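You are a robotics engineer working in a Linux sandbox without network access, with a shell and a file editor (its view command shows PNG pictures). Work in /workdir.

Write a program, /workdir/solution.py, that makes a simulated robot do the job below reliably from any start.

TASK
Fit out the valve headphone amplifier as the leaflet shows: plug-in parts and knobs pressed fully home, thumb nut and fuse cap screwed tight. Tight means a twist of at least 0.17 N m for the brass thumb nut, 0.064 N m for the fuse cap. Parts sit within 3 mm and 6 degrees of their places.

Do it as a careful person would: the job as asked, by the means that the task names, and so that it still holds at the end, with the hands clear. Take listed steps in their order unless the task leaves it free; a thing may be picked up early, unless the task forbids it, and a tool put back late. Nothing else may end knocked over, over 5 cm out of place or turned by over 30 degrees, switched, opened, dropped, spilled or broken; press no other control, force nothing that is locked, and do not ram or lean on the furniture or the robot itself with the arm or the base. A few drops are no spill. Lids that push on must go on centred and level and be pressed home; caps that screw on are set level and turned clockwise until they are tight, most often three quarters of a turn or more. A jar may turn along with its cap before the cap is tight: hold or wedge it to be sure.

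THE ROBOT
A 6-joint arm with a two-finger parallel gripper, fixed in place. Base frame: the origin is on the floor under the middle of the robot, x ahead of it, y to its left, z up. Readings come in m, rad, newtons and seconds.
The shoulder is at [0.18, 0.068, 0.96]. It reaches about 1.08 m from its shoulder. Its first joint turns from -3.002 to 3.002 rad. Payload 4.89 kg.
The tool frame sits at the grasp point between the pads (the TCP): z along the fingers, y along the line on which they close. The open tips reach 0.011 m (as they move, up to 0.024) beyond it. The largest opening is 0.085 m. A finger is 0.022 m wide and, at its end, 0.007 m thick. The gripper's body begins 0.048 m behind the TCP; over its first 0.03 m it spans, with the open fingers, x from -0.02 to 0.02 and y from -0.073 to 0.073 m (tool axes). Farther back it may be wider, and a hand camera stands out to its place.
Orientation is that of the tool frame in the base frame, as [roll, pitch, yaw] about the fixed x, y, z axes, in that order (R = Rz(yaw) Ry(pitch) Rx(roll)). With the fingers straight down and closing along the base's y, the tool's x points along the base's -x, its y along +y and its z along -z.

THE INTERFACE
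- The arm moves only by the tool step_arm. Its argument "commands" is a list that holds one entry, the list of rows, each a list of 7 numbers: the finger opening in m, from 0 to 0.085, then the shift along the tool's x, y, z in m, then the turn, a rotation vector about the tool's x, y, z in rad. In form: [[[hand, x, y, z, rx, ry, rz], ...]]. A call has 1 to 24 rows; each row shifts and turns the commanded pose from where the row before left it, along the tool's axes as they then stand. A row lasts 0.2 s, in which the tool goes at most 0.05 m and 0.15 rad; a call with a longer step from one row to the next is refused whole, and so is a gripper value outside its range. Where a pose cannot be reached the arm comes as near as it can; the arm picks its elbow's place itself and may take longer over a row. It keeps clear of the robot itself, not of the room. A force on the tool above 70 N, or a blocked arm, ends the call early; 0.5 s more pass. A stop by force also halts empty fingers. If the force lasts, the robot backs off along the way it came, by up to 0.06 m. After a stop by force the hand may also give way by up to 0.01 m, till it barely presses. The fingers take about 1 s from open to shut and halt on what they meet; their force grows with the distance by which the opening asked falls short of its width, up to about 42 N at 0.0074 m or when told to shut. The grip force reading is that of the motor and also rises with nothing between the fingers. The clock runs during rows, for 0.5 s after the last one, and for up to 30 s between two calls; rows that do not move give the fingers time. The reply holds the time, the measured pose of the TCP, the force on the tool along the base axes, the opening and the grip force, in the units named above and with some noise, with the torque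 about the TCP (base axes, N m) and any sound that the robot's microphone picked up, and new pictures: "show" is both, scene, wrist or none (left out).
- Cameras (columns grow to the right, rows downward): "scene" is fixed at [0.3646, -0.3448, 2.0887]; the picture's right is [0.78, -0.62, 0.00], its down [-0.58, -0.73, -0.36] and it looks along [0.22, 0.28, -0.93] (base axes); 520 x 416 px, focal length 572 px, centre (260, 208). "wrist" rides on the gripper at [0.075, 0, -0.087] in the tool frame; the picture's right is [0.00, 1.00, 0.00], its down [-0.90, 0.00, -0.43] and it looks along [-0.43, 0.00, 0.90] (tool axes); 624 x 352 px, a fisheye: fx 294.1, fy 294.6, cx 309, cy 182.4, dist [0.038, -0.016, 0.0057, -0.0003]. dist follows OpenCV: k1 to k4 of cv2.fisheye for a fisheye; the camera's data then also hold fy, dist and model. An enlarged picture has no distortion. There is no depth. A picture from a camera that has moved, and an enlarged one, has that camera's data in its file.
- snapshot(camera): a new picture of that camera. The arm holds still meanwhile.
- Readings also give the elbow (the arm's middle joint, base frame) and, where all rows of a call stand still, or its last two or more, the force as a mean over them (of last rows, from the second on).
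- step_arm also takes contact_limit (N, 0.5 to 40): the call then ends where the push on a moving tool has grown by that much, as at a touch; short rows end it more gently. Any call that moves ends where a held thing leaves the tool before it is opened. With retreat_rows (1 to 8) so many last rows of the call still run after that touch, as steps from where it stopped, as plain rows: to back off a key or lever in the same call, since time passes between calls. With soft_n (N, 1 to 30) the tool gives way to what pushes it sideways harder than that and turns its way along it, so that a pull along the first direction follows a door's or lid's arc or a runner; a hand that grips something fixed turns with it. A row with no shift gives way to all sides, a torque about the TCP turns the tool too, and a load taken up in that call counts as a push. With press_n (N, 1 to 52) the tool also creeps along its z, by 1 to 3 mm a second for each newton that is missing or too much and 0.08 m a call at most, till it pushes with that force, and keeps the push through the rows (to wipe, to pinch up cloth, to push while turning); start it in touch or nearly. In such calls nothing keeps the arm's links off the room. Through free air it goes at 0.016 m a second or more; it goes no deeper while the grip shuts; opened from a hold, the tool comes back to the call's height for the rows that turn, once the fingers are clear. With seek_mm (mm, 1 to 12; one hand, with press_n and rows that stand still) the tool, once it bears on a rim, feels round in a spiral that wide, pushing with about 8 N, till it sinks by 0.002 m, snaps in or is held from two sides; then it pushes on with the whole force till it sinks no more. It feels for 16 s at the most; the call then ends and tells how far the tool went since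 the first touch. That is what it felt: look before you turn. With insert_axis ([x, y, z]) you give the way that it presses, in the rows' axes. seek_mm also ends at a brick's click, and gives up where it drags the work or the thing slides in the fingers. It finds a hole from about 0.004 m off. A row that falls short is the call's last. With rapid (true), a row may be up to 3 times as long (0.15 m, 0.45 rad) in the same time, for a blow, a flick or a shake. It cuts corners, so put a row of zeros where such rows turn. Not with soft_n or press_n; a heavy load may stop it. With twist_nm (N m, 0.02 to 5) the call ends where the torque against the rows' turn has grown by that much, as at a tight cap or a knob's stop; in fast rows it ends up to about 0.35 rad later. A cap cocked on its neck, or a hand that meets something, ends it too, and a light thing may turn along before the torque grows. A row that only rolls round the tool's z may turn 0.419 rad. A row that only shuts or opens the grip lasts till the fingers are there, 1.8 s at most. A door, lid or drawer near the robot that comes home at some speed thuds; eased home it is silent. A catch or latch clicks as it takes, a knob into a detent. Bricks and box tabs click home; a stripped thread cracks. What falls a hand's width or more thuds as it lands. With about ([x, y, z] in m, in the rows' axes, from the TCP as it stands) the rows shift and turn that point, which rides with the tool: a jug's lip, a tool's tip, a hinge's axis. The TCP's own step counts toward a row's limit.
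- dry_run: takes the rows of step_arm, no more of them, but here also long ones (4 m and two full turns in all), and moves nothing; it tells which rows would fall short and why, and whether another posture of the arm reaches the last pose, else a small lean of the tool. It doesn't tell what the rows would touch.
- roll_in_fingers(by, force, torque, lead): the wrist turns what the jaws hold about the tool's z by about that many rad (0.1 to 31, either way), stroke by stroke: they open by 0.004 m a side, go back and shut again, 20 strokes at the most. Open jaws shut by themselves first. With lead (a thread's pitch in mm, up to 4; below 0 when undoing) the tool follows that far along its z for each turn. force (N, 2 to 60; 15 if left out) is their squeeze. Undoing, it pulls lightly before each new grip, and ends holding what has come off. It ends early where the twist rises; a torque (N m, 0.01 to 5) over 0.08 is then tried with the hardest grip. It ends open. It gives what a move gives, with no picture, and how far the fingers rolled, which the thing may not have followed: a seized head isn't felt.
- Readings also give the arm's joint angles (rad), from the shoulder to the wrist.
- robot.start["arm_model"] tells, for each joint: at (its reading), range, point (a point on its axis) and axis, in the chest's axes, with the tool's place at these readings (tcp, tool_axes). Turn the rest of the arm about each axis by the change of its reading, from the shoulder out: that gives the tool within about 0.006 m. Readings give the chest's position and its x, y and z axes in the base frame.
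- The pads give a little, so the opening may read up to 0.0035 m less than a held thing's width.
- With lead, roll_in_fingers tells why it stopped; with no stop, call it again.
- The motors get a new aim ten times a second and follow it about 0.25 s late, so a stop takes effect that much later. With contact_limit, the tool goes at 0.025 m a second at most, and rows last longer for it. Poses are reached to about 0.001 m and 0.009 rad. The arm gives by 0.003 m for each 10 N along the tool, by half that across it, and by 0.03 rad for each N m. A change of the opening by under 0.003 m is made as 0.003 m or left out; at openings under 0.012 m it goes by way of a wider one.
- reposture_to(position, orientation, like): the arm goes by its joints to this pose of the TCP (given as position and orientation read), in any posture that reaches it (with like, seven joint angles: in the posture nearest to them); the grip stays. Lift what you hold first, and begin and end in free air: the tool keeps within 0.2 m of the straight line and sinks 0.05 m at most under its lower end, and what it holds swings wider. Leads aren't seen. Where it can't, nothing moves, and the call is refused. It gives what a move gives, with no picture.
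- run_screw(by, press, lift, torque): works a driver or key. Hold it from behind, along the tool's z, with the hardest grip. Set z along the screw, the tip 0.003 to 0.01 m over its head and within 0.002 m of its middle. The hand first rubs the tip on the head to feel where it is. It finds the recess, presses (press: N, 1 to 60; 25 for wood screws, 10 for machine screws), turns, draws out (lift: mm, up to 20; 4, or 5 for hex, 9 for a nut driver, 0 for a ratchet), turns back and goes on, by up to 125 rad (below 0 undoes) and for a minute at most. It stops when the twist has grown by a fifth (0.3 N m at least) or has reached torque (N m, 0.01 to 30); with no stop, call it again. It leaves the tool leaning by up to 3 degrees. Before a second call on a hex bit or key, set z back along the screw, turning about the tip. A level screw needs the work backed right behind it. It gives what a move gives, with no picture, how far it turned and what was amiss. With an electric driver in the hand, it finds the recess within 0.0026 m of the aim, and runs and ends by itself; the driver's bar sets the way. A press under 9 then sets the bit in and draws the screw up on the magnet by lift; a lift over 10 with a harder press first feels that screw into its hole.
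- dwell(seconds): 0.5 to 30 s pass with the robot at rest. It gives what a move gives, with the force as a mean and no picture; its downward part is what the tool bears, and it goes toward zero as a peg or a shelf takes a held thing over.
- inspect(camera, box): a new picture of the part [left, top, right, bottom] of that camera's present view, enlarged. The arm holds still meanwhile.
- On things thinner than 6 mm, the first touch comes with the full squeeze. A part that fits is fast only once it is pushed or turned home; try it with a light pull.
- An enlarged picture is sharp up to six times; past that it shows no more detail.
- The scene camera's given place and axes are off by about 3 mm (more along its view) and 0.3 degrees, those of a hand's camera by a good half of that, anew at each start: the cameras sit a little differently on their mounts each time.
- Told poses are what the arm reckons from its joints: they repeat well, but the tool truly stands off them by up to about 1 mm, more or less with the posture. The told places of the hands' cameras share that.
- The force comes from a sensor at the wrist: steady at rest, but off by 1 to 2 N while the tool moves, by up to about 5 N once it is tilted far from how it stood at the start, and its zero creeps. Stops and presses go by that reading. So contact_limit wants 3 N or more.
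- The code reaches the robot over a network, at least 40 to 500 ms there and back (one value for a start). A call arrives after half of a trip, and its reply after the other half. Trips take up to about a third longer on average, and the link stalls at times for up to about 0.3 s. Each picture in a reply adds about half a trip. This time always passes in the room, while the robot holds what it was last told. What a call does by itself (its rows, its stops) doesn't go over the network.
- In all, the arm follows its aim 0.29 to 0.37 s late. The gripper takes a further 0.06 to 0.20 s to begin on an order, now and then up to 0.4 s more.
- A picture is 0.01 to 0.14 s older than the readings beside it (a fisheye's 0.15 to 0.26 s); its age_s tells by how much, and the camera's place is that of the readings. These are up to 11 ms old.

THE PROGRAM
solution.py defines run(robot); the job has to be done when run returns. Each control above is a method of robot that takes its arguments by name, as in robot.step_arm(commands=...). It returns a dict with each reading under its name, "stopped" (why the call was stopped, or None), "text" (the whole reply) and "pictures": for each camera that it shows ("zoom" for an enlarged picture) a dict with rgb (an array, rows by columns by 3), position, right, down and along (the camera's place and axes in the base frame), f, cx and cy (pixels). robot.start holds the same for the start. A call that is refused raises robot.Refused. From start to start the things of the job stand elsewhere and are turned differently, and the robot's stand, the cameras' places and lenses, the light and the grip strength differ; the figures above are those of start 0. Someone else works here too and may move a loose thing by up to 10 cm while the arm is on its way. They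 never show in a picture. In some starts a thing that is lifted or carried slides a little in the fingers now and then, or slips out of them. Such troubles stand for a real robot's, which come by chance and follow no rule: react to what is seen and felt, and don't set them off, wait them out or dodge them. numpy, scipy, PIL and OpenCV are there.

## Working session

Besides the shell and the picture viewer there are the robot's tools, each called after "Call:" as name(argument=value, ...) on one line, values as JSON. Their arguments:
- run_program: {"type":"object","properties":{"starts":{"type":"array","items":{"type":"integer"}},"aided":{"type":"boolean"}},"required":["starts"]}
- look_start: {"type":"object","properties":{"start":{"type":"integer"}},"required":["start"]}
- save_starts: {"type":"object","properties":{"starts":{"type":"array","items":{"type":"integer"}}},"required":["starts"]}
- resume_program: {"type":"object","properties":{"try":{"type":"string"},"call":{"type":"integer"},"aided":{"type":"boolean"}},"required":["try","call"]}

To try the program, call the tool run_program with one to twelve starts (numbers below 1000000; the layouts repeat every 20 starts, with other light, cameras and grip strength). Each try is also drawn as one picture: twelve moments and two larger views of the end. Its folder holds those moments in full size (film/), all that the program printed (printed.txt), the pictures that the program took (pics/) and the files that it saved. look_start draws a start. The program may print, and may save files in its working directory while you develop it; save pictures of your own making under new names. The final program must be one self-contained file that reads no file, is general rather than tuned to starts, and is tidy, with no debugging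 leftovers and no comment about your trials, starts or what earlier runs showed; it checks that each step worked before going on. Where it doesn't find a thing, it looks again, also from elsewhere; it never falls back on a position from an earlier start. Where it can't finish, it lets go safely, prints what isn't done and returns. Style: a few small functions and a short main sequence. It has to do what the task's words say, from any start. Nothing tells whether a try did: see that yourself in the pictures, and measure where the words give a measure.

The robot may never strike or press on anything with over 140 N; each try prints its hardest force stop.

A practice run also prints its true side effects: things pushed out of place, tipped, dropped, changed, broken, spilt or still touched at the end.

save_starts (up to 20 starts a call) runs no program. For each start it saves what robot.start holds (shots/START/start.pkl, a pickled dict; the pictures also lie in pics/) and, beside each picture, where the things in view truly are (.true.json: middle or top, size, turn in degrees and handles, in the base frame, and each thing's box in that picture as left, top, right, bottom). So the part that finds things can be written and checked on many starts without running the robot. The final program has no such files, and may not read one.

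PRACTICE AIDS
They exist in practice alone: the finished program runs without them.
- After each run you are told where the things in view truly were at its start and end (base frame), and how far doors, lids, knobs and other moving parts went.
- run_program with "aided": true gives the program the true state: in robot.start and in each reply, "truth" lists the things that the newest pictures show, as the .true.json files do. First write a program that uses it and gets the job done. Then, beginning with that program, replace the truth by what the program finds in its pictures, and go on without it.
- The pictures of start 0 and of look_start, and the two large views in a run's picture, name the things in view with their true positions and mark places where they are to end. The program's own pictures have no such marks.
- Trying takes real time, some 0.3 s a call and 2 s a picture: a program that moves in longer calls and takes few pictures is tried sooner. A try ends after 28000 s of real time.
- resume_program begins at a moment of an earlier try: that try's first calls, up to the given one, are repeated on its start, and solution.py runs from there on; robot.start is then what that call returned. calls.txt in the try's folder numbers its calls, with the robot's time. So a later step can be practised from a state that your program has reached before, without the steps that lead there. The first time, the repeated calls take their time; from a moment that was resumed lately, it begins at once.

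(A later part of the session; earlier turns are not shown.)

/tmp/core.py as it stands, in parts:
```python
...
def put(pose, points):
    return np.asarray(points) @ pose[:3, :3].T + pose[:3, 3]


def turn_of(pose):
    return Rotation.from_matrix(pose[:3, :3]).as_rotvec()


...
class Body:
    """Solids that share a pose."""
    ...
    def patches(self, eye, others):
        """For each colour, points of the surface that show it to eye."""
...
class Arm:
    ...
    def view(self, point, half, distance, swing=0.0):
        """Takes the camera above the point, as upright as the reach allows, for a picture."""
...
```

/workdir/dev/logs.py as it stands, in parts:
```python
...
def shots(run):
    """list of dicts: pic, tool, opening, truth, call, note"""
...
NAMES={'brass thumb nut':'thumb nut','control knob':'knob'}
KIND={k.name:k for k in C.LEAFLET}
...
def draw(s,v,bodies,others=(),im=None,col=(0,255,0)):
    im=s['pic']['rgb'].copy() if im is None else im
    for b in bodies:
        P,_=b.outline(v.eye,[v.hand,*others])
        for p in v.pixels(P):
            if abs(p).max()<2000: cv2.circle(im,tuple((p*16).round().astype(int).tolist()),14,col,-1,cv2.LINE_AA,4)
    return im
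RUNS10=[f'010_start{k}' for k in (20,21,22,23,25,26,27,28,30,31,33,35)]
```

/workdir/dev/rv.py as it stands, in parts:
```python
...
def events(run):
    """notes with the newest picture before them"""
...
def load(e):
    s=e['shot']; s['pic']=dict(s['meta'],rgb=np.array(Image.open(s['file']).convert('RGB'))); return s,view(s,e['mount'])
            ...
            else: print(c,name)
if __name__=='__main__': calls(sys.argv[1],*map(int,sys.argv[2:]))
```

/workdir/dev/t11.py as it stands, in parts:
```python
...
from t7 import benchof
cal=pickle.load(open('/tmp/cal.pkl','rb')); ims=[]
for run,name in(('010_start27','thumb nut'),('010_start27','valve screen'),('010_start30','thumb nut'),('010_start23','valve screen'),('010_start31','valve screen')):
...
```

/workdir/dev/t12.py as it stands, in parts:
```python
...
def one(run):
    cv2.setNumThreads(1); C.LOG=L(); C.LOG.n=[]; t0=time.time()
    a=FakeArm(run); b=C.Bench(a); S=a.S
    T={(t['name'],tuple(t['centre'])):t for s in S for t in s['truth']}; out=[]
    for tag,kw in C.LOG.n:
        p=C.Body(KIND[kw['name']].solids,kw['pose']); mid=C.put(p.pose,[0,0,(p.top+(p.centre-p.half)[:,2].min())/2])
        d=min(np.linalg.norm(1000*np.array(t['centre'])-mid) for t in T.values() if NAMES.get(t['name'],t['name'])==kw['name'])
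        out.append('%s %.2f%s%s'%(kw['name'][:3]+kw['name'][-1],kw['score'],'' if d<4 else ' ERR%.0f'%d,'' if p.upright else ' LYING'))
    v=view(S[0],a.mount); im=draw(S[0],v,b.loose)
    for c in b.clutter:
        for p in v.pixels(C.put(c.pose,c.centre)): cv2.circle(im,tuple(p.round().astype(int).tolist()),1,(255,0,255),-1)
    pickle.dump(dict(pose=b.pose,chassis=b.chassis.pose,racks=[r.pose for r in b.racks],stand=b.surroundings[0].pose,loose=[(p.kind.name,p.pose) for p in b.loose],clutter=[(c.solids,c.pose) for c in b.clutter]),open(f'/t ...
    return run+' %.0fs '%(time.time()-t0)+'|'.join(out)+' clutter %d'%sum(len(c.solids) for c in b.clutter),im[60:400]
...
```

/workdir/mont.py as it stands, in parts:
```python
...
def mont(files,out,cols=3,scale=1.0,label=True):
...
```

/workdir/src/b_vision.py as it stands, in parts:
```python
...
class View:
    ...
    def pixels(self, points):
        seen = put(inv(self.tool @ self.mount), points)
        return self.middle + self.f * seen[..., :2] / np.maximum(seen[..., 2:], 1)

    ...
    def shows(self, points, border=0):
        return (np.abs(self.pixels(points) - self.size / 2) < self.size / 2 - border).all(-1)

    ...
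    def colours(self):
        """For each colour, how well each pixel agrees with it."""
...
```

Call:
run_program(starts=[40,42], aided=true)

```text
start 40: the program ran to its end; ended at 824 s after 282 calls; force stops 0; side effects: none; picture: runs/012_start40/film.png
truly, at the start (base frame, m): amplifier chassis middle [0.818, -0.032, 0.797], turned -87.0 degrees; valve screen middle [0.718, 0.282, 0.778], turned 59.0 degrees; valve screen middle [0.661, -0.158, 0.778], turned 156.0 degrees; transformer cover middle [0.643, 0.281, 0.766], turned -150.0 degrees; large valve middle [0.87, 0.19, 0.815], turned -90.0 degrees; small valve middle [0.81, 0.19, 0.796], turned -90.0 degrees; capacitor middle [0.752, 0.19, 0.791], turned -90.0 degrees; control knob middle [0.647, -0.097, 0.749], turned -131.0 degrees; large valve middle [0.87, -0.24, 0.815], turned -90.0 degrees; small valve middle [0.81, -0.24, 0.796], turned -90.0 degrees; capacitor middle [0.752, -0.24, 0.791], turned -90.0 degrees; control knob middle [0.65, 0.016, 0.749], turned -97.0 degrees; brass thumb nut middle [0.602, -0.244, 0.747], turned -62.0 degrees; fuse cap middle [0.643, 0.072, 0.752], turned -7.0 degrees; jack adapter middle [0.695, -0.24, 0.77], turned -90.0 degrees
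truly, at the end (base frame, m): amplifier chassis middle [0.818, -0.032, 0.797], turned -87.0 degrees; valve screen middle [0.815, -0.14, 0.828], turned 2.0 degrees; valve screen middle [0.806, 0.075, 0.828], turned 144.0 degrees; transformer cover middle [0.869, -0.03, 0.816], turned -177.0 degrees; large valve middle [0.868, 0.071, 0.846], turned -87.0 degrees; small valve middle [0.805, 0.076, 0.828], turned -177.0 degrees; capacitor middle [0.819, -0.083, 0.822], turned -87.0 degrees; control knob middle [0.759, -0.097, 0.803], turned -142.0 degrees; large valve middle [0.878, -0.129, 0.846], turned -87.0 degrees; small valve middle [0.815, -0.14, 0.828], turned -177.0 degrees; capacitor middle [0.814, 0.019, 0.822], turned -87.0 degrees; control knob middle [0.753, 0.027, 0.803], turned -80.0 degrees; brass thumb nut middle [0.868, -0.029, 0.85], turned -46.0 degrees; fuse cap middle [0.804, -0.032, 0.816], turned 43.0 degrees; jack adapter middle [0.695, -0.24, 0.77], turned -90.0 degrees
jack adapter: it is not where it was
jack adapter: it is not where it was
Not finished: the jack adapter is not fitted

start 42: the program ran to its end; ended at 800 s after 281 calls; force stops 0; side effects: none; picture: runs/012_start42/film.png
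truly, at the start (base frame, m): amplifier chassis middle [0.813, -0.128, 0.797], turned -96.0 degrees; valve screen middle [0.657, 0.113, 0.778], turned -142.0 degrees; valve screen middle [0.656, -0.105, 0.778], turned -31.0 degrees; transformer cover middle [0.844, 0.188, 0.766], turned 19.0 degrees; fuse middle [0.695, 0.09, 0.778], turned -90.0 degrees; large valve middle [0.87, 0.09, 0.815], turned -90.0 degrees; small valve middle [0.81, 0.09, 0.796], turned -90.0 degrees; capacitor middle [0.752, 0.09, 0.791], turned -90.0 degrees; control knob middle [0.619, -0.192, 0.749], turned 40.0 degrees; large valve middle [0.87, -0.34, 0.815], turned -90.0 degrees; small valve middle [0.81, -0.34, 0.796], turned -90.0 degrees; capacitor middle [0.752, -0.34, 0.791], turned -90.0 degrees; control knob middle [0.697, -0.398, 0.749], turned 158.0 degrees; brass thumb nut middle [0.615, 0.008, 0.747], turned -55.0 degrees; fuse cap middle [0.677, -0.183, 0.752], turned 113.0 degrees; jack adapter middle [0.695, -0.34, 0.77], turned -90.0 degrees
truly, at the end (base frame, m): amplifier chassis middle [0.813, -0.128, 0.797], turned -96.0 degrees; valve screen middle [0.794, -0.234, 0.828], turned 167.0 degrees; valve screen middle [0.816, -0.02, 0.828], turned -52.0 degrees; transformer cover middle [0.863, -0.133, 0.816], turned -6.0 degrees; fuse middle [0.773, -0.133, 0.793], turned -82.0 degrees; large valve middle [0.877, -0.033, 0.846], turned -96.0 degrees; capacitor middle [0.806, -0.179, 0.822], turned -96.0 degrees; control knob middle [0.758, -0.06, 0.803], turned 64.0 degrees; large valve middle [0.857, -0.233, 0.846], turned -96.0 degrees; small valve middle [0.795, -0.235, 0.828], turned 174.0 degrees; capacitor middle [0.817, -0.077, 0.822], turned -96.0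 degrees; control knob middle [0.745, -0.183, 0.803], turned -148.0 degrees; brass thumb nut middle [0.863, -0.133, 0.85], turned -70.0 degrees; fuse cap middle [0.799, -0.127, 0.816], turned 130.0 degrees; jack adapter middle [0.695, -0.34, 0.77], turned -90.0 degrees
jack adapter: it is not where it was
jack adapter: it is not where it was
Not finished: the jack adapter is not fitted
```

```bash
cd /workdir/dev; cat > sm.py <<'E'
from rv import *
def truth_near(e,name,p):
    T=[t for t in e['shot']['truth'] if NAMES.get(t['name'],t['name'])==name]
    return min(T,key=lambda t:np.linalg.norm(1000*np.array(t['centre'])-p)) if T else None
def mid(kind,pose):
    b=C.Body(kind.solids,pose); return C.put(pose,[0,0,(b.top+(b.centre-b.half)[:,2].min())/2])
def err(e,kind,pose):
    m=mid(kind,pose); t=truth_near(e,kind.name,m)
    return 'none' if t is None else '%s/%d'%(','.join('%.0f'%x for x in 1000*np.array(t['centre'])-m+0.01),t['tilt'])
def summary(run):
    print(run); L=''
    for e in events(run):
        g=e['tag']
        if g=='plan': print(L); kind=KIND[e['name']]; L='%3d %-6s p%2.0f'%(e['call'],e['name'][:3]+e['name'][-3:],np.degrees(np.arccos(min(1,-e['grasp'][2,2]))))
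        if g=='pick': L+=' see %.2f d%.0f'%(e['score'],np.linalg.norm(e['was'][:3,3]-e['seen'][:3,3]))
        if g=='fitted': L+=' T(%s)'%err(e,kind,e['pose'])
        if g=='hand':
            d=e['seen']@np.linalg.inv(e['held']); L+=' hand %.2f>%.2f x%.1f z%.1f r%.1f T(%s)'%(e['score'],e['after'],*(e['seen']-e['held'])[[0,2],3],np.degrees(C.turn_of(d)[1]),err(e,kind,e['shot']['tool']@e['held']))
        if g=='chassis':
            d=e['seen']@np.linalg.inv(e['was']); L+=' ch %.2f %.1f,%.1f,%.1f'%(e['score'],*(C.put(d,e['point'])-e['point'])[:2],np.degrees(C.turn_of(d)[2]))
        if g=='seat': L+=' seat %.1f,%.1f,%.1f'%tuple(e['off'])
        if g=='done': L+=' done %.2f>%.2f dz%.1f'%(e['score'],e['after'],e['dz'])
        if g=='trouble': L+=' !!'+e['what']
    print(L)
if __name__=='__main__':
    for r in sys.argv[1:]: summary(r)
E
python3 sm.py 012_start40 012_start42; python3 - <<'E'
from rv import *
ims=[]
for run in('012_start40','012_start42'):
    for e in events(run):
        if e['tag']=='pick' and e['name'] in('jack adapter','fuse'): s,v=load(e); ims.append(draw(s,v,[C.Body(KIND[e['name']].solids,e['seen'])]))
mont(ims,'/tmp/a.png',3,0.7)
E
```

```text
012_start40

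 19 traver p 0 see 0.85 d1 T(0,-0,-0/0) hand 0.86>0.79 x-0.0 z-0.4 r-1.1 T(0,1,0/0) ch 0.90 0.3,-0.1,-0.0 seat 0.7,-0.5,0.2 done 0.88>0.87 dz0.4
 34 thunut p 0 see 0.76 d0 T(1,0,-0/0) hand 0.74>0.75 x-0.4 z0.8 r0.5 T(0,1,-1/1) ch 0.90 0.0,-0.0,-0.0 seat -0.3,-0.2,6.1 done 0.87>0.87 dz-0.1
 53 fususe p 7 see 0.68 d1 T(-0,0,0/0) hand 0.72>0.87 x-5.7 z4.6 r-5.4 T(-0,0,-0/1) ch 0.85 -0.0,0.1,0.0 seat 3.9,-0.6,-4.1 done 0.74>0.78 dz0.4
 69 fuscap p 0 see 0.80 d0 T(0,0,0/0) hand 0.76>0.82 x-1.0 z1.5 r1.7 T(0,0,1/0) ch 0.86 -0.1,-0.3,-0.0 seat 1.3,-0.0,2.2 done 0.86>0.84 dz0.8
 86 captor p 0 see 0.51 d1 T(0,0,-0/0) hand 0.82>0.83 x-0.5 z0.3 r-0.5 T(1,0,-0/0) ch 0.88 -0.1,0.4,0.1 seat -0.7,-2.0,-0.2 done 0.56>0.57 dz2.6
103 captor p 0 see 0.85 d2 T(0,1,-0/0) hand 0.83>0.84 x-0.7 z-0.1 r-0.7 T(0,0,-0/0) ch 0.88 -0.5,-0.4,-0.1 seat 0.4,1.3,-0.5 done 0.61>0.76 dz3.3
120 smalve p 0 see 0.67 d2 T(0,0,-1/0) hand 0.85>0.85 x-0.1 z0.4 r0.5 T(0,1,-0/0) ch 0.87 0.0,-0.3,0.2 seat 1.1,-0.1,-1.0 done 0.77>0.78 dz1.4
137 smalve p 0 see 0.69 d3 T(1,0,-1/0) hand 0.82>0.83 x-0.5 z0.8 r1.1 T(0,1,-0/0) ch 0.84 -0.1,0.5,0.0 seat 0.8,-1.5,-2.3 done 0.77>0.84 dz1.4
154 valeen p 0 see 0.63 d1 T(1,-0,0/0) hand 0.86>0.86 x-0.3 z0.2 r0.3 T(1,0,0/0) ch 0.87 0.0,-0.4,0.0 seat 0.3,-0.1,0.0 done 0.69>0.78 dz2.1
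169 valeen p 0 see 0.65 d1 T(-0,1,0/0) hand 0.85>0.84 x-0.0 z-0.3 r0.1 T(0,1,0/0) ch 0.87 -0.4,0.1,-0.2 seat -0.3,-0.2,-0.1 done 0.87>0.88 dz0.9
184 larlve p 0 see 0.65 d0 T(1,1,-0/0) hand 0.70>0.76 x-1.8 z3.4 r2.5 T(1,2,-0/0) ch 0.89 0.1,-0.3,0.0 seat 4.4,-0.1,-3.5 done 0.78>0.80 dz1.2
201 larlve p 0 see 0.61 d1 T(0,0,-0/0) hand 0.65>0.73 x-2.1 z3.6 r2.1 T(-0,1,0/1) ch 0.90 -0.0,0.6,-0.1 seat 4.4,-1.9,-4.0 done 0.82>0.81 dz-0.2
218 knonob p 0 see 0.83 d1 T(0,0,-0/0) hand 0.82>0.87 x-0.3 z0.9 r0.7 T(0,0,-1/0) ch 0.79 0.4,-0.1,0.3 seat 0.9,-0.4,-7.0 done 0.84>0.90 dz-0.8
234 knonob p 0 see 0.83 d0 T(0,0,-0/0) hand 0.80>0.87 x-0.2 z0.5 r1.1 T(0,1,-0/0) ch 0.78 -0.3,-0.0,-0.6 seat 0.2,-1.2,-7.1 done 0.65>0.84 dz-1.4
251 jacter p 0 see 0.29 d12 !!it is not where it was
266 jacter p 0 see 0.29 d11 !!it is not where it was
012_start42

 19 traver p 7 see 0.80 d2 T(-1,-0,-0/0) hand 0.74>0.75 x-0.3 z-0.4 r-1.5 T(-1,-0,-0/0) ch 0.85 0.2,-0.3,-0.1 seat 0.1,-0.2,0.3 done 0.91>0.89 dz0.4
 34 thunut p 0 see 0.78 d1 T(-1,-0,-0/0) hand 0.70>0.67 x-2.6 z2.8 r-2.2 T(-1,-0,0/1) ch 0.87 -0.3,0.1,-0.0 seat -0.2,-0.1,6.0 done 0.79>0.83 dz0.7
 53 fususe p 7 see 0.56 d1 T(-1,0,0/0) hand 0.66>0.69 x-6.2 z11.3 r4.2 T(-1,-1,-0/2) ch 0.88 -0.1,-0.1,-0.0 seat -0.3,-2.3,7.1 done 0.22>0.33 dz-2.3
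 69 fuscap p 0 see 0.78 d1 T(-0,1,0/0) hand 0.71>0.76 x-1.2 z1.8 r1.7 T(-1,-1,-0/0) ch 0.87 -0.1,0.1,-0.0 seat 2.4,-0.1,2.2 done 0.85>0.86 dz0.3
 86 captor p 0 see 0.60 d1 T(-1,0,-0/0) hand 0.73>0.65 x-2.9 z5.4 r1.3 T(-1,-1,0/0) ch 0.84 0.2,0.2,0.1 seat -1.1,-1.4,-0.0 done 0.52>0.52 dz0.6
103 captor p 0 see 0.43 d1 T(-1,-0,-0/0) hand 0.79>0.81 x-0.3 z0.1 r-0.6 T(-1,-1,-1/1) ch 0.86 0.1,-0.5,0.0 seat -0.7,2.7,-0.1 done 0.49>0.48 dz0.6
120 smalve p 0 see 0.68 d1 T(-1,-1,-1/0) hand 0.80>0.79 x0.1 z0.0 r0.2 T(-1,-0,-1/0) ch 0.86 -0.2,0.4,-0.0 seat 0.2,-0.9,-0.7 done 0.78>0.86 dz1.7
137 smalve p 0 see 0.65 d0 T(-1,0,-1/0) hand 0.70>0.68 x-5.0 z9.3 r6.7 T(-1,-1,-0/0) ch 0.84 -0.1,-0.2,-0.1 seat 0.6,-0.6,-1.5 done 0.75>0.84 dz1.4
154 valeen p 0 see 0.74 d1 T(-1,-0,0/0) hand 0.83>0.83 x0.4 z-0.9 r-0.2 T(-1,-0,0/0) ch 0.87 -0.4,0.1,0.2 seat 0.0,0.1,0.2 done 0.85>0.85 dz-0.0
169 valeen p 0 see 0.79 d0 T(-0,0,0/0) hand 0.74>0.76 x-0.7 z1.5 r0.9 T(-1,-0,-0/0) ch 0.84 -0.3,-0.4,-0.1 seat 0.4,-0.5,-1.3 done 0.86>0.88 dz-0.4
184 larlve p 0 see 0.72 d2 T(-1,-0,-0/0) hand 0.71>0.74 x-0.5 z1.2 r2.4 T(-0,-1,0/0) ch 0.83 -0.3,0.4,0.2 seat 1.3,1.3,-1.2 done 0.79>0.76 dz-1.2
201 larlve p 7 see 0.65 d0 T(-1,0,-0/0) hand 0.65>0.73 x-1.6 z5.5 r4.8 T(-1,-1,0/0) ch 0.87 -0.1,-0.2,-0.2 seat 6.8,-3.2,-5.3 done 0.76>0.76 dz0.6
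218 knonob p 0 see 0.85 d1 T(-0,-0,-0/0) hand 0.54>0.67 x-0.5 z-0.1 r0.2 T(0,-0,-1/0) ch 0.79 0.1,-0.2,0.2 seat 0.7,0.5,-6.8 done 0.90>0.91 dz-0.4
234 knonob p 0 see 0.79 d1 T(-0,-0,-0/0) hand 0.61>0.72 x-0.8 z0.8 r0.9 T(-1,-0,-0/0) ch 0.80 -0.3,0.3,-0.1 seat 0.9,-0.7,-6.9 done 0.70>0.76 dz-0.5
250 jacter p 0 see 0.25 d13 !!it is not where it was
265 jacter p 0 see 0.25 d12 !!it is not where it was
```

View /tmp/a.png

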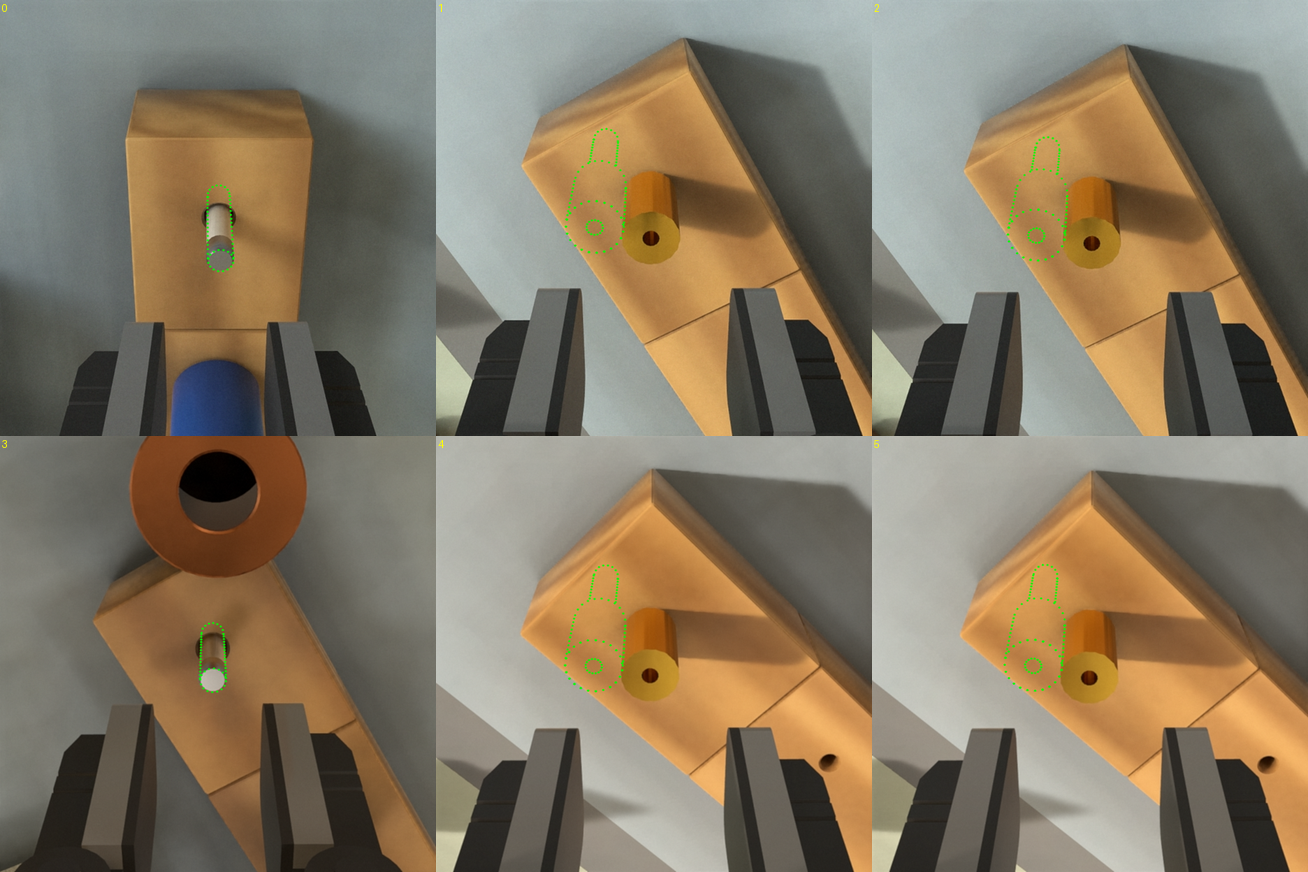

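```bash
cd /workdir/dev; python3 rv.py 012_start40 94 102 | cut -c1-330; python3 rv.py 012_start40 225 233 | cut -c1-330;  python3 rv.py 012_start40 42 52 | cut -c1-330; python3 - <<'E'
from rv import *
e=[e for e in events('011_start40') if e['tag']=='hand'][0]; print(e['held'],e['seen'],[t for t in e['shot']['truth'] if 'cover' in t['name']],e['shot']['tool']@e['held'])
ims=[]
for run in('012_start42',):
    seen=set()
    for e in events(run):
        if e['tag']=='hand' and (e['name'],0) not in seen and 'cover' not in e['name']: s,v=load(e); seen.add((e['name'],0)); ims.append(draw(s,v,[C.Body(KIND[e['name']].solids,v.tool@e['held'])]))
        if e['tag']=='done' and e['name'] in('capacitor','fuse','small valve','large valve') and (e['name'],1) not in seen: s,v=load(e); seen.add((e['name'],1)); ims.append(draw(s,v,[C.Body(KIND[e['name']].solids,e['pose'])]))
mont(ims,'/tmp/a.png',4,0.7)
E
```

```text
94 inspect
    note hand {'name': 'capacitor', 'score': np.float32(0.8158706), 'after': np.float32(0.827487)}
95 inspect
    note chassis {'score': np.float32(0.87769026), 'point': array([813.39,  19.61, 805.  ])}
96 step 2 {} t 437.1 [813.7  19.6 869.5] F [-0.5, 0.6, 0.0] w 24.8  
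97 step 2 {'contact_limit': 5} t 438.6 [813.4  19.6 859.4] F [-0.2, 0.3, -4.3] w 24.8  stopped in row 2: the force on the tool changed by as much as was asked; the commanded pose now lies on the row's line, as far along as the tool got
98 step 3 {'press_n': 30, 'seek_mm': 3} t 448.5 [812.1  18.4 853.8] F [-0.9, 1.3, 1.3] w 24.8 snap stopped in row 3: it sank and bears again, or is held from two sides; the commanded pose is now the measured one
99 step 8 {'press_n': 30} t 451.1 [812.6  18.3 853.3] F [-6.9, 0.6, 28.6] w 24.8  
100 step 5 {'press_n': 2} t 453.0 [812.6  18.1 853.4] F [-1.1, 0.7, 2.2] w 24.8  
    note seat {'name': 'capacitor', 'off': array([-0.68, -1.97, -0.2 ])}
101 step 3 {} t 454.9 [812.7  18.  852.5] F [-0.9, 0.3, 0.1] w 37.6  
102 step 4 {} t 456.6 [811.8  17.7 909.1] F [-0.3, 0.4, -1.4] w 37.6  
225 step 9 {} t 716.7 [752.3  27.6 855.8] F [-0.5, 0.5, -0.4] w 26.4  
226 inspect
    note hand {'name': 'knob', 'score': np.float32(0.8187491), 'after': np.float32(0.87224793)}
227 inspect
    note chassis {'score': np.float32(0.78862506), 'point': array([752.99,  27.2 , 794.  ])}
228 step 2 {} t 719.1 [753.   26.3 839.5] F [-0.9, 0.4, -0.6] w 26.4  
229 step 2 {'contact_limit': 5} t 721.0 [752.9  26.6 823.4] F [-0.3, 0.3, 1.0] w 26.4  stopped in row 2: the force on the tool changed by as much as was asked; the commanded pose now lies on the row's line, as far along as the tool got
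230 step 8 {'press_n': 30} t 723.5 [754.   26.5 815.3] F [-4.5, 2.4, 25.7] w 26.4 snap 
231 step 5 {'press_n': 2} t 725.5 [754.   26.5 815.3] F [2.1, 1.3, 1.7] w 26.4  
    note seat {'name': 'knob', 'off': array([ 0.95, -0.42, -7.  ])}
232 step 3 {} t 727.4 [753.   26.7 813.6] F [-0.4, 0.6, 0.0] w 37.6  
233 step 4 {} t 729.1 [753.   26.8 862.4] F [-0.6, 0.3, -0.7] w 37.6  
42 inspect
    note hand {'name': 'thumb nut', 'score': np.float32(0.7368216), 'after': np.float32(0.74651736)}
43 inspect
    note chassis {'score': np.float32(0.90452874), 'point': array([867.74, -29.84, 843.  ])}
44 step 2 {} t 109.1 [868.  -30.1 885. ] F [-0.1, 0.5, -0.6] w 25.7  
45 step 2 {'contact_limit': 5} t 110.7 [868.  -30.  876.2] F [-0.4, 0.6, 0.3] w 25.7  stopped in row 2: the force on the tool changed by as much as was asked; the commanded pose now lies on the row's line, as far along as the tool got
46 step 3 {'press_n': 8, 'seek_mm': 3} t 116.8 [867.7 -30.  876. ] F [0.6, 0.9, 0.2] w 25.7  stopped in row 3: it sank and bears again, or is held from two sides; the commanded pose is now the measured one
47 step 5 {'press_n': 2} t 118.8 [867.7 -30.  876. ] F [-0.7, 0.5, 2.1] w 25.7  
    note seat {'name': 'thumb nut', 'off': array([-0.28, -0.15,  6.1 ])}
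48 roll  {'by': 31, 'force': 30, 'torque': 0.22, 'lead': 1.0} t 190.0 [866.8 -30.1 872.8] F [-0.9, 0.3, -0.4] w 37.6  
49 roll  {'by': 31, 'force': 30, 'torque': 0.22, 'lead': 1.0} t 256.3 [867.1 -30.1 870. ] F [-0.3, 0.3, -0.3] w 37.6  
50 roll  {'by': 31, 'force': 30, 'torque': 0.22, 'lead': 1.0} t 293.6 [867.9 -30.  869.4] F [-0.4, 0.4, -0.6] w 38.1  the twist at the wrist rose to the torque asked for
51 step 3 {} t 295.1 [867.9 -30.1 869.4] F [-0.6, 0.3, -0.9] w 38.1  
52 step 4 {} t 296.9 [867.9 -30.2 915.1] F [-0.5, 0.8, -1.2] w 38.1  
[[-1.    0.   -0.    0.63]
 [ 0.    1.    0.    0.  ]
 [ 0.    0.   -1.   48.1 ]
 [ 0.    0.    0.    1.  ]] [[-1.    0.   -0.01  0.66]
 [ 0.    1.    0.    0.  ]
 [ 0.01  0.   -1.   53.59]
 [ 0.    0.    0.    1.  ]] [{'name': 'transformer cover', 'centre': [0.868, -0.03, 0.876], 'size': [0.056, 0.056, 0.053], 'yaw': -177.0, 'tilt': 0, 'foot_top_z': [0.85, 0.903]}] [[  1.    -0.05  -0.   867.56]
 [  0.05   1.    -0.   -30.39]
 [  0.     0.     1.   855.1 ]
 [  0.     0.     0.     1.  ]]
```

View /tmp/a.png

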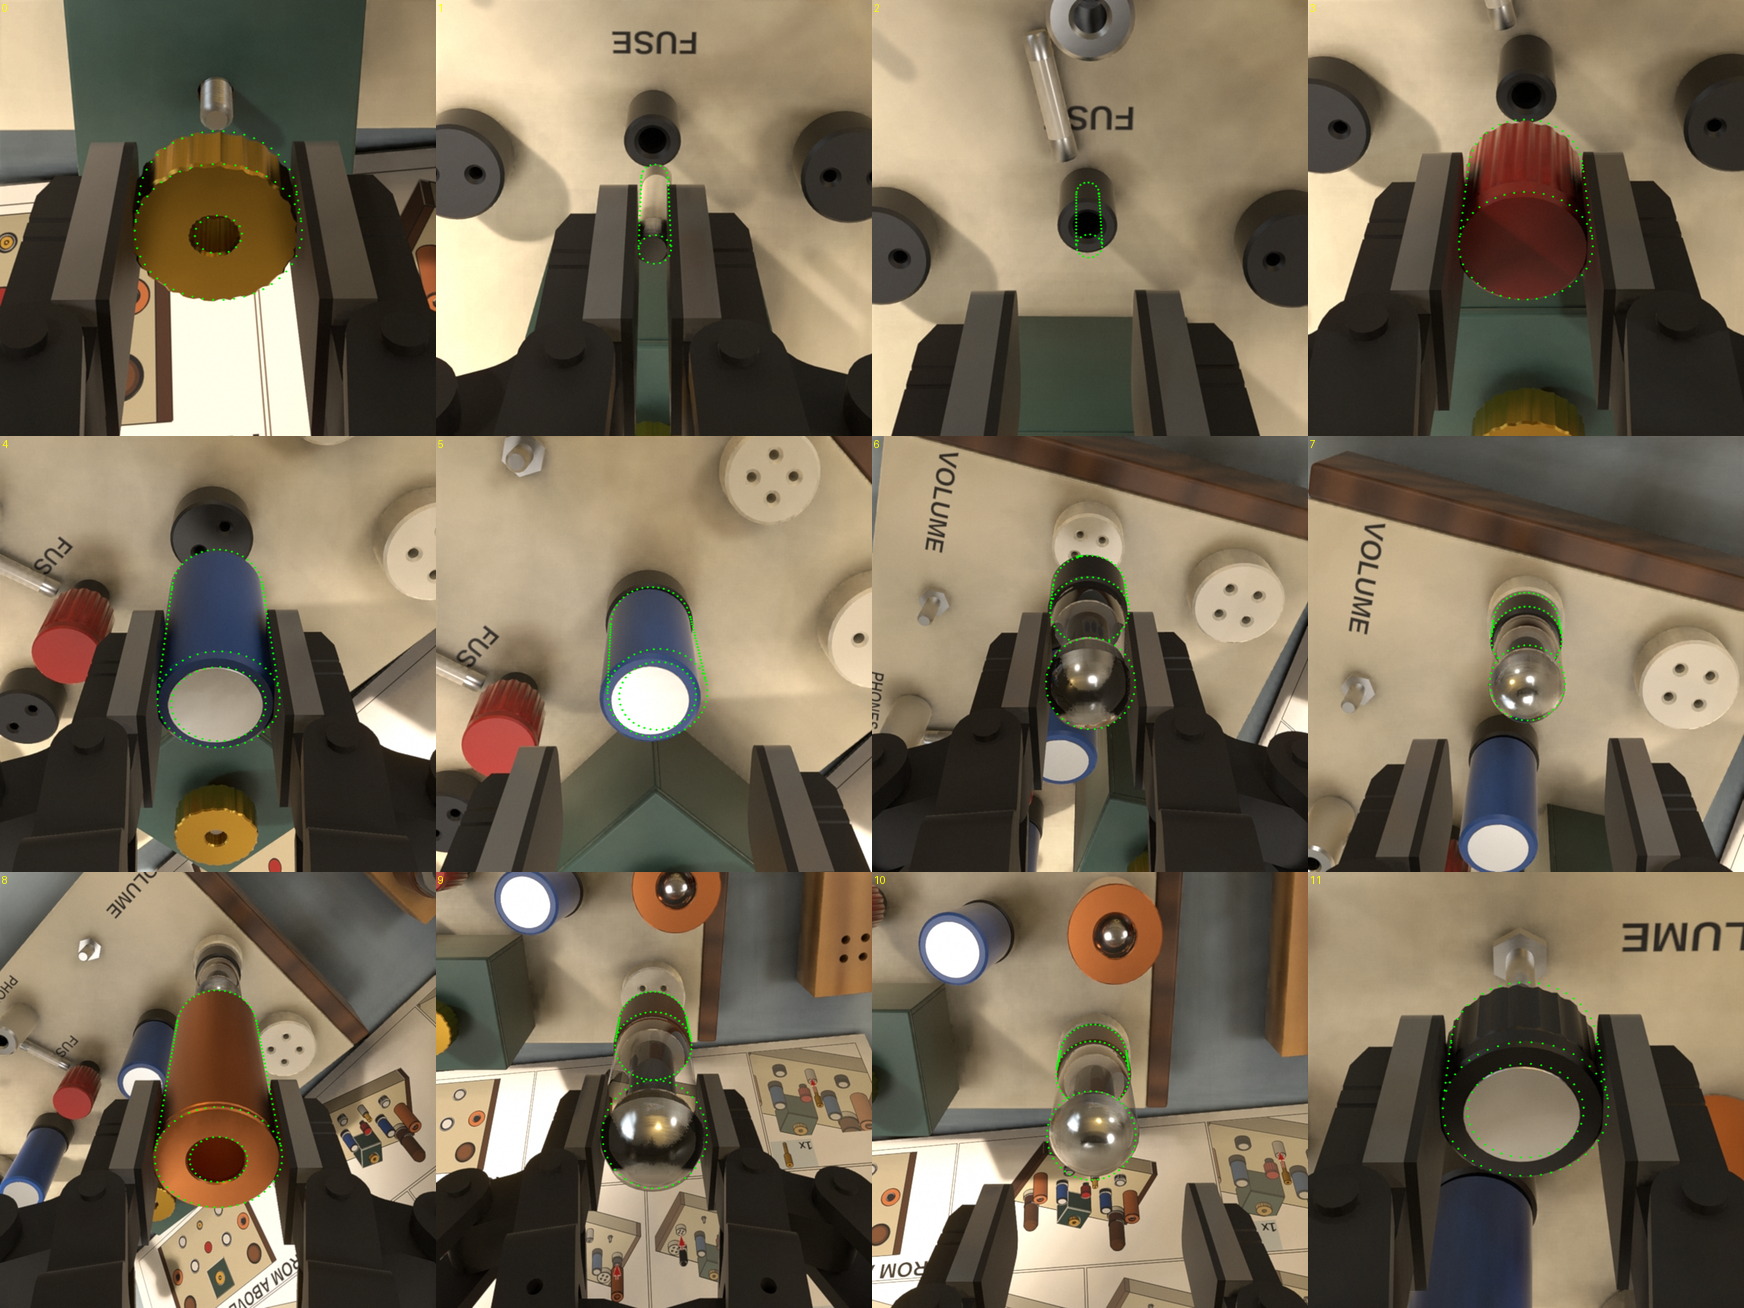

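```bash
cd /workdir/dev; cat > col.py <<'E'
from rv import *
from collections import defaultdict
cal=pickle.load(open('/tmp/cal.pkl','rb')); D=defaultdict(list); A=defaultdict(list)
def add(v,b,oth,tag):
    hsv=cv2.cvtColor(v.rgb,cv2.COLOR_RGB2HSV); med=np.median(hsv[...,2])
    for c,P in b.patches(v.eye,[v.hand,*oth]).items():
        P=P[v.shows(P,2)]
        if len(P)<2 or c=='any': continue
        q=v.pixels(P).round().astype(int); x=hsv[q[:,1],q[:,0]]*[1,1,1/med]; x[:,0]=(x[:,0]+60)%360-60
        D[b.kind.name,c].append(x); A[b.kind.name,c].append(v.colours[c][q[:,1],q[:,0]].mean())
for run in RUNS10:
    S=shots(run); m,cp=cal[run]; vs=[view(s,m) for s in S[5:]]; B=pickle.load(open(f'/tmp/bench_{run}.pkl','rb'))
    parts=[C.Body(KIND[n].solids,p,KIND[n]) for n,p in B['loose']]; oth=[C.Body(C.CHASSIS,B['chassis'])]+[C.Body(C.RACK,r) for r in B['racks']]
    for b in parts:
        for v in vs:
            if v.shows(b.middle,20): add(v,b,oth+[p for p in parts if p is not b],'s')
for k in D:
    x=np.vstack(D[k]); print('%-18s %-7s n%3d agree'%(*k,len(A[k])),np.percentile(A[k],[0,10,50]),'h',np.percentile(x[:,0],[3,15,50,85,97]).round(),'s',np.percentile(x[:,1],[3,15,50,85,97]),'v',np.percentile(x[:,2],[3,50,97]))
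E
python3 col.py
```

```text
transformer cover  green   n 14 agree [0.87 1.   1.  ] h [ 82.  95. 132. 156. 165.] s [0.11 0.13 0.17 0.23 0.26] v [0.39 0.66 0.77]
transformer cover  black   n 14 agree [0.97 1.   1.  ] h [ 70.  94. 129. 156. 213.] s [0.12 0.16 0.25 0.43 0.59] v [0.   0.11 0.52]
valve screen       copper  n 33 agree [0.29 0.55 0.78] h [19. 21. 23. 24. 27.] s [0.28 0.41 0.63 0.74 0.76] v [0.62 0.91 1.86]
valve screen       black   n 32 agree [0.85 0.91 1.  ] h [ 7. 16. 23. 26. 46.] s [0.45 0.67 0.8  0.91 0.97] v [0.01 0.36 0.82]
large valve        brown   n 32 agree [0.61 0.81 0.93] h [21. 23. 27. 31. 38.] s [0.13 0.28 0.5  0.69 0.77] v [0.32 0.74 1.15]
large valve        steel   n 24 agree [1. 1. 1.] h [25. 29. 35. 40. 47.] s [0.04 0.15 0.21 0.29 0.34] v [0.48 0.73 1.34]
knob               black   n 43 agree [0.76 0.82 0.94] h [  3.  22.  35. 175. 251.] s [0.01 0.03 0.09 0.17 0.25] v [0.17 0.43 1.13]
knob               white   n 43 agree [0.91 0.97 1.  ] h [ 23.  28.  37.  50. 229.] s [0.   0.03 0.1  0.16 0.23] v [0.89 1.48 2.13]
thumb nut          brass   n 18 agree [0.85 0.88 0.98] h [31. 36. 39. 41. 48.] s [0.52 0.67 0.75 0.83 0.92] v [0.16 0.95 2.11]
capacitor          white   n 31 agree [0.2  0.87 1.  ] h [ 18.  28.  36. 222. 235.] s [0.02 0.06 0.12 0.2  0.38] v [0.75 1.37 2.1 ]
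capacitor          blue    n 33 agree [0.19 0.52 0.73] h [217. 221. 226. 236. 262.] s [0.17 0.28 0.47 0.58 0.65] v [0.42 0.82 1.36]
fuse cap           red     n 20 agree [1. 1. 1.] h [2. 3. 4. 5. 7.] s [0.58 0.62 0.69 0.74 0.78] v [0.51 1.11 1.69]
small valve        black   n 34 agree [0.4  0.77 1.  ] h [17. 25. 28. 31. 39.] s [0.07 0.2  0.44 0.63 0.74] v [0.21 0.36 0.93]
small valve        steel   n 48 agree [0.98 1.   1.  ] h [ 22.  29.  36.  41. 200.] s [0.02 0.11 0.2  0.3  0.37] v [0.49 0.86 1.62]
jack adapter       brass   n 12 agree [0.28 0.32 0.64] h [28. 29. 30. 32. 38.] s [0.39 0.68 0.82 0.86 0.89] v [0.82 1.12 1.64]
fuse               steel   n 12 agree [0.86 0.89 0.97] h [26. 28. 31. 33. 39.] s [0.15 0.21 0.35 0.47 0.53] v [0.76 1.   1.58]
```

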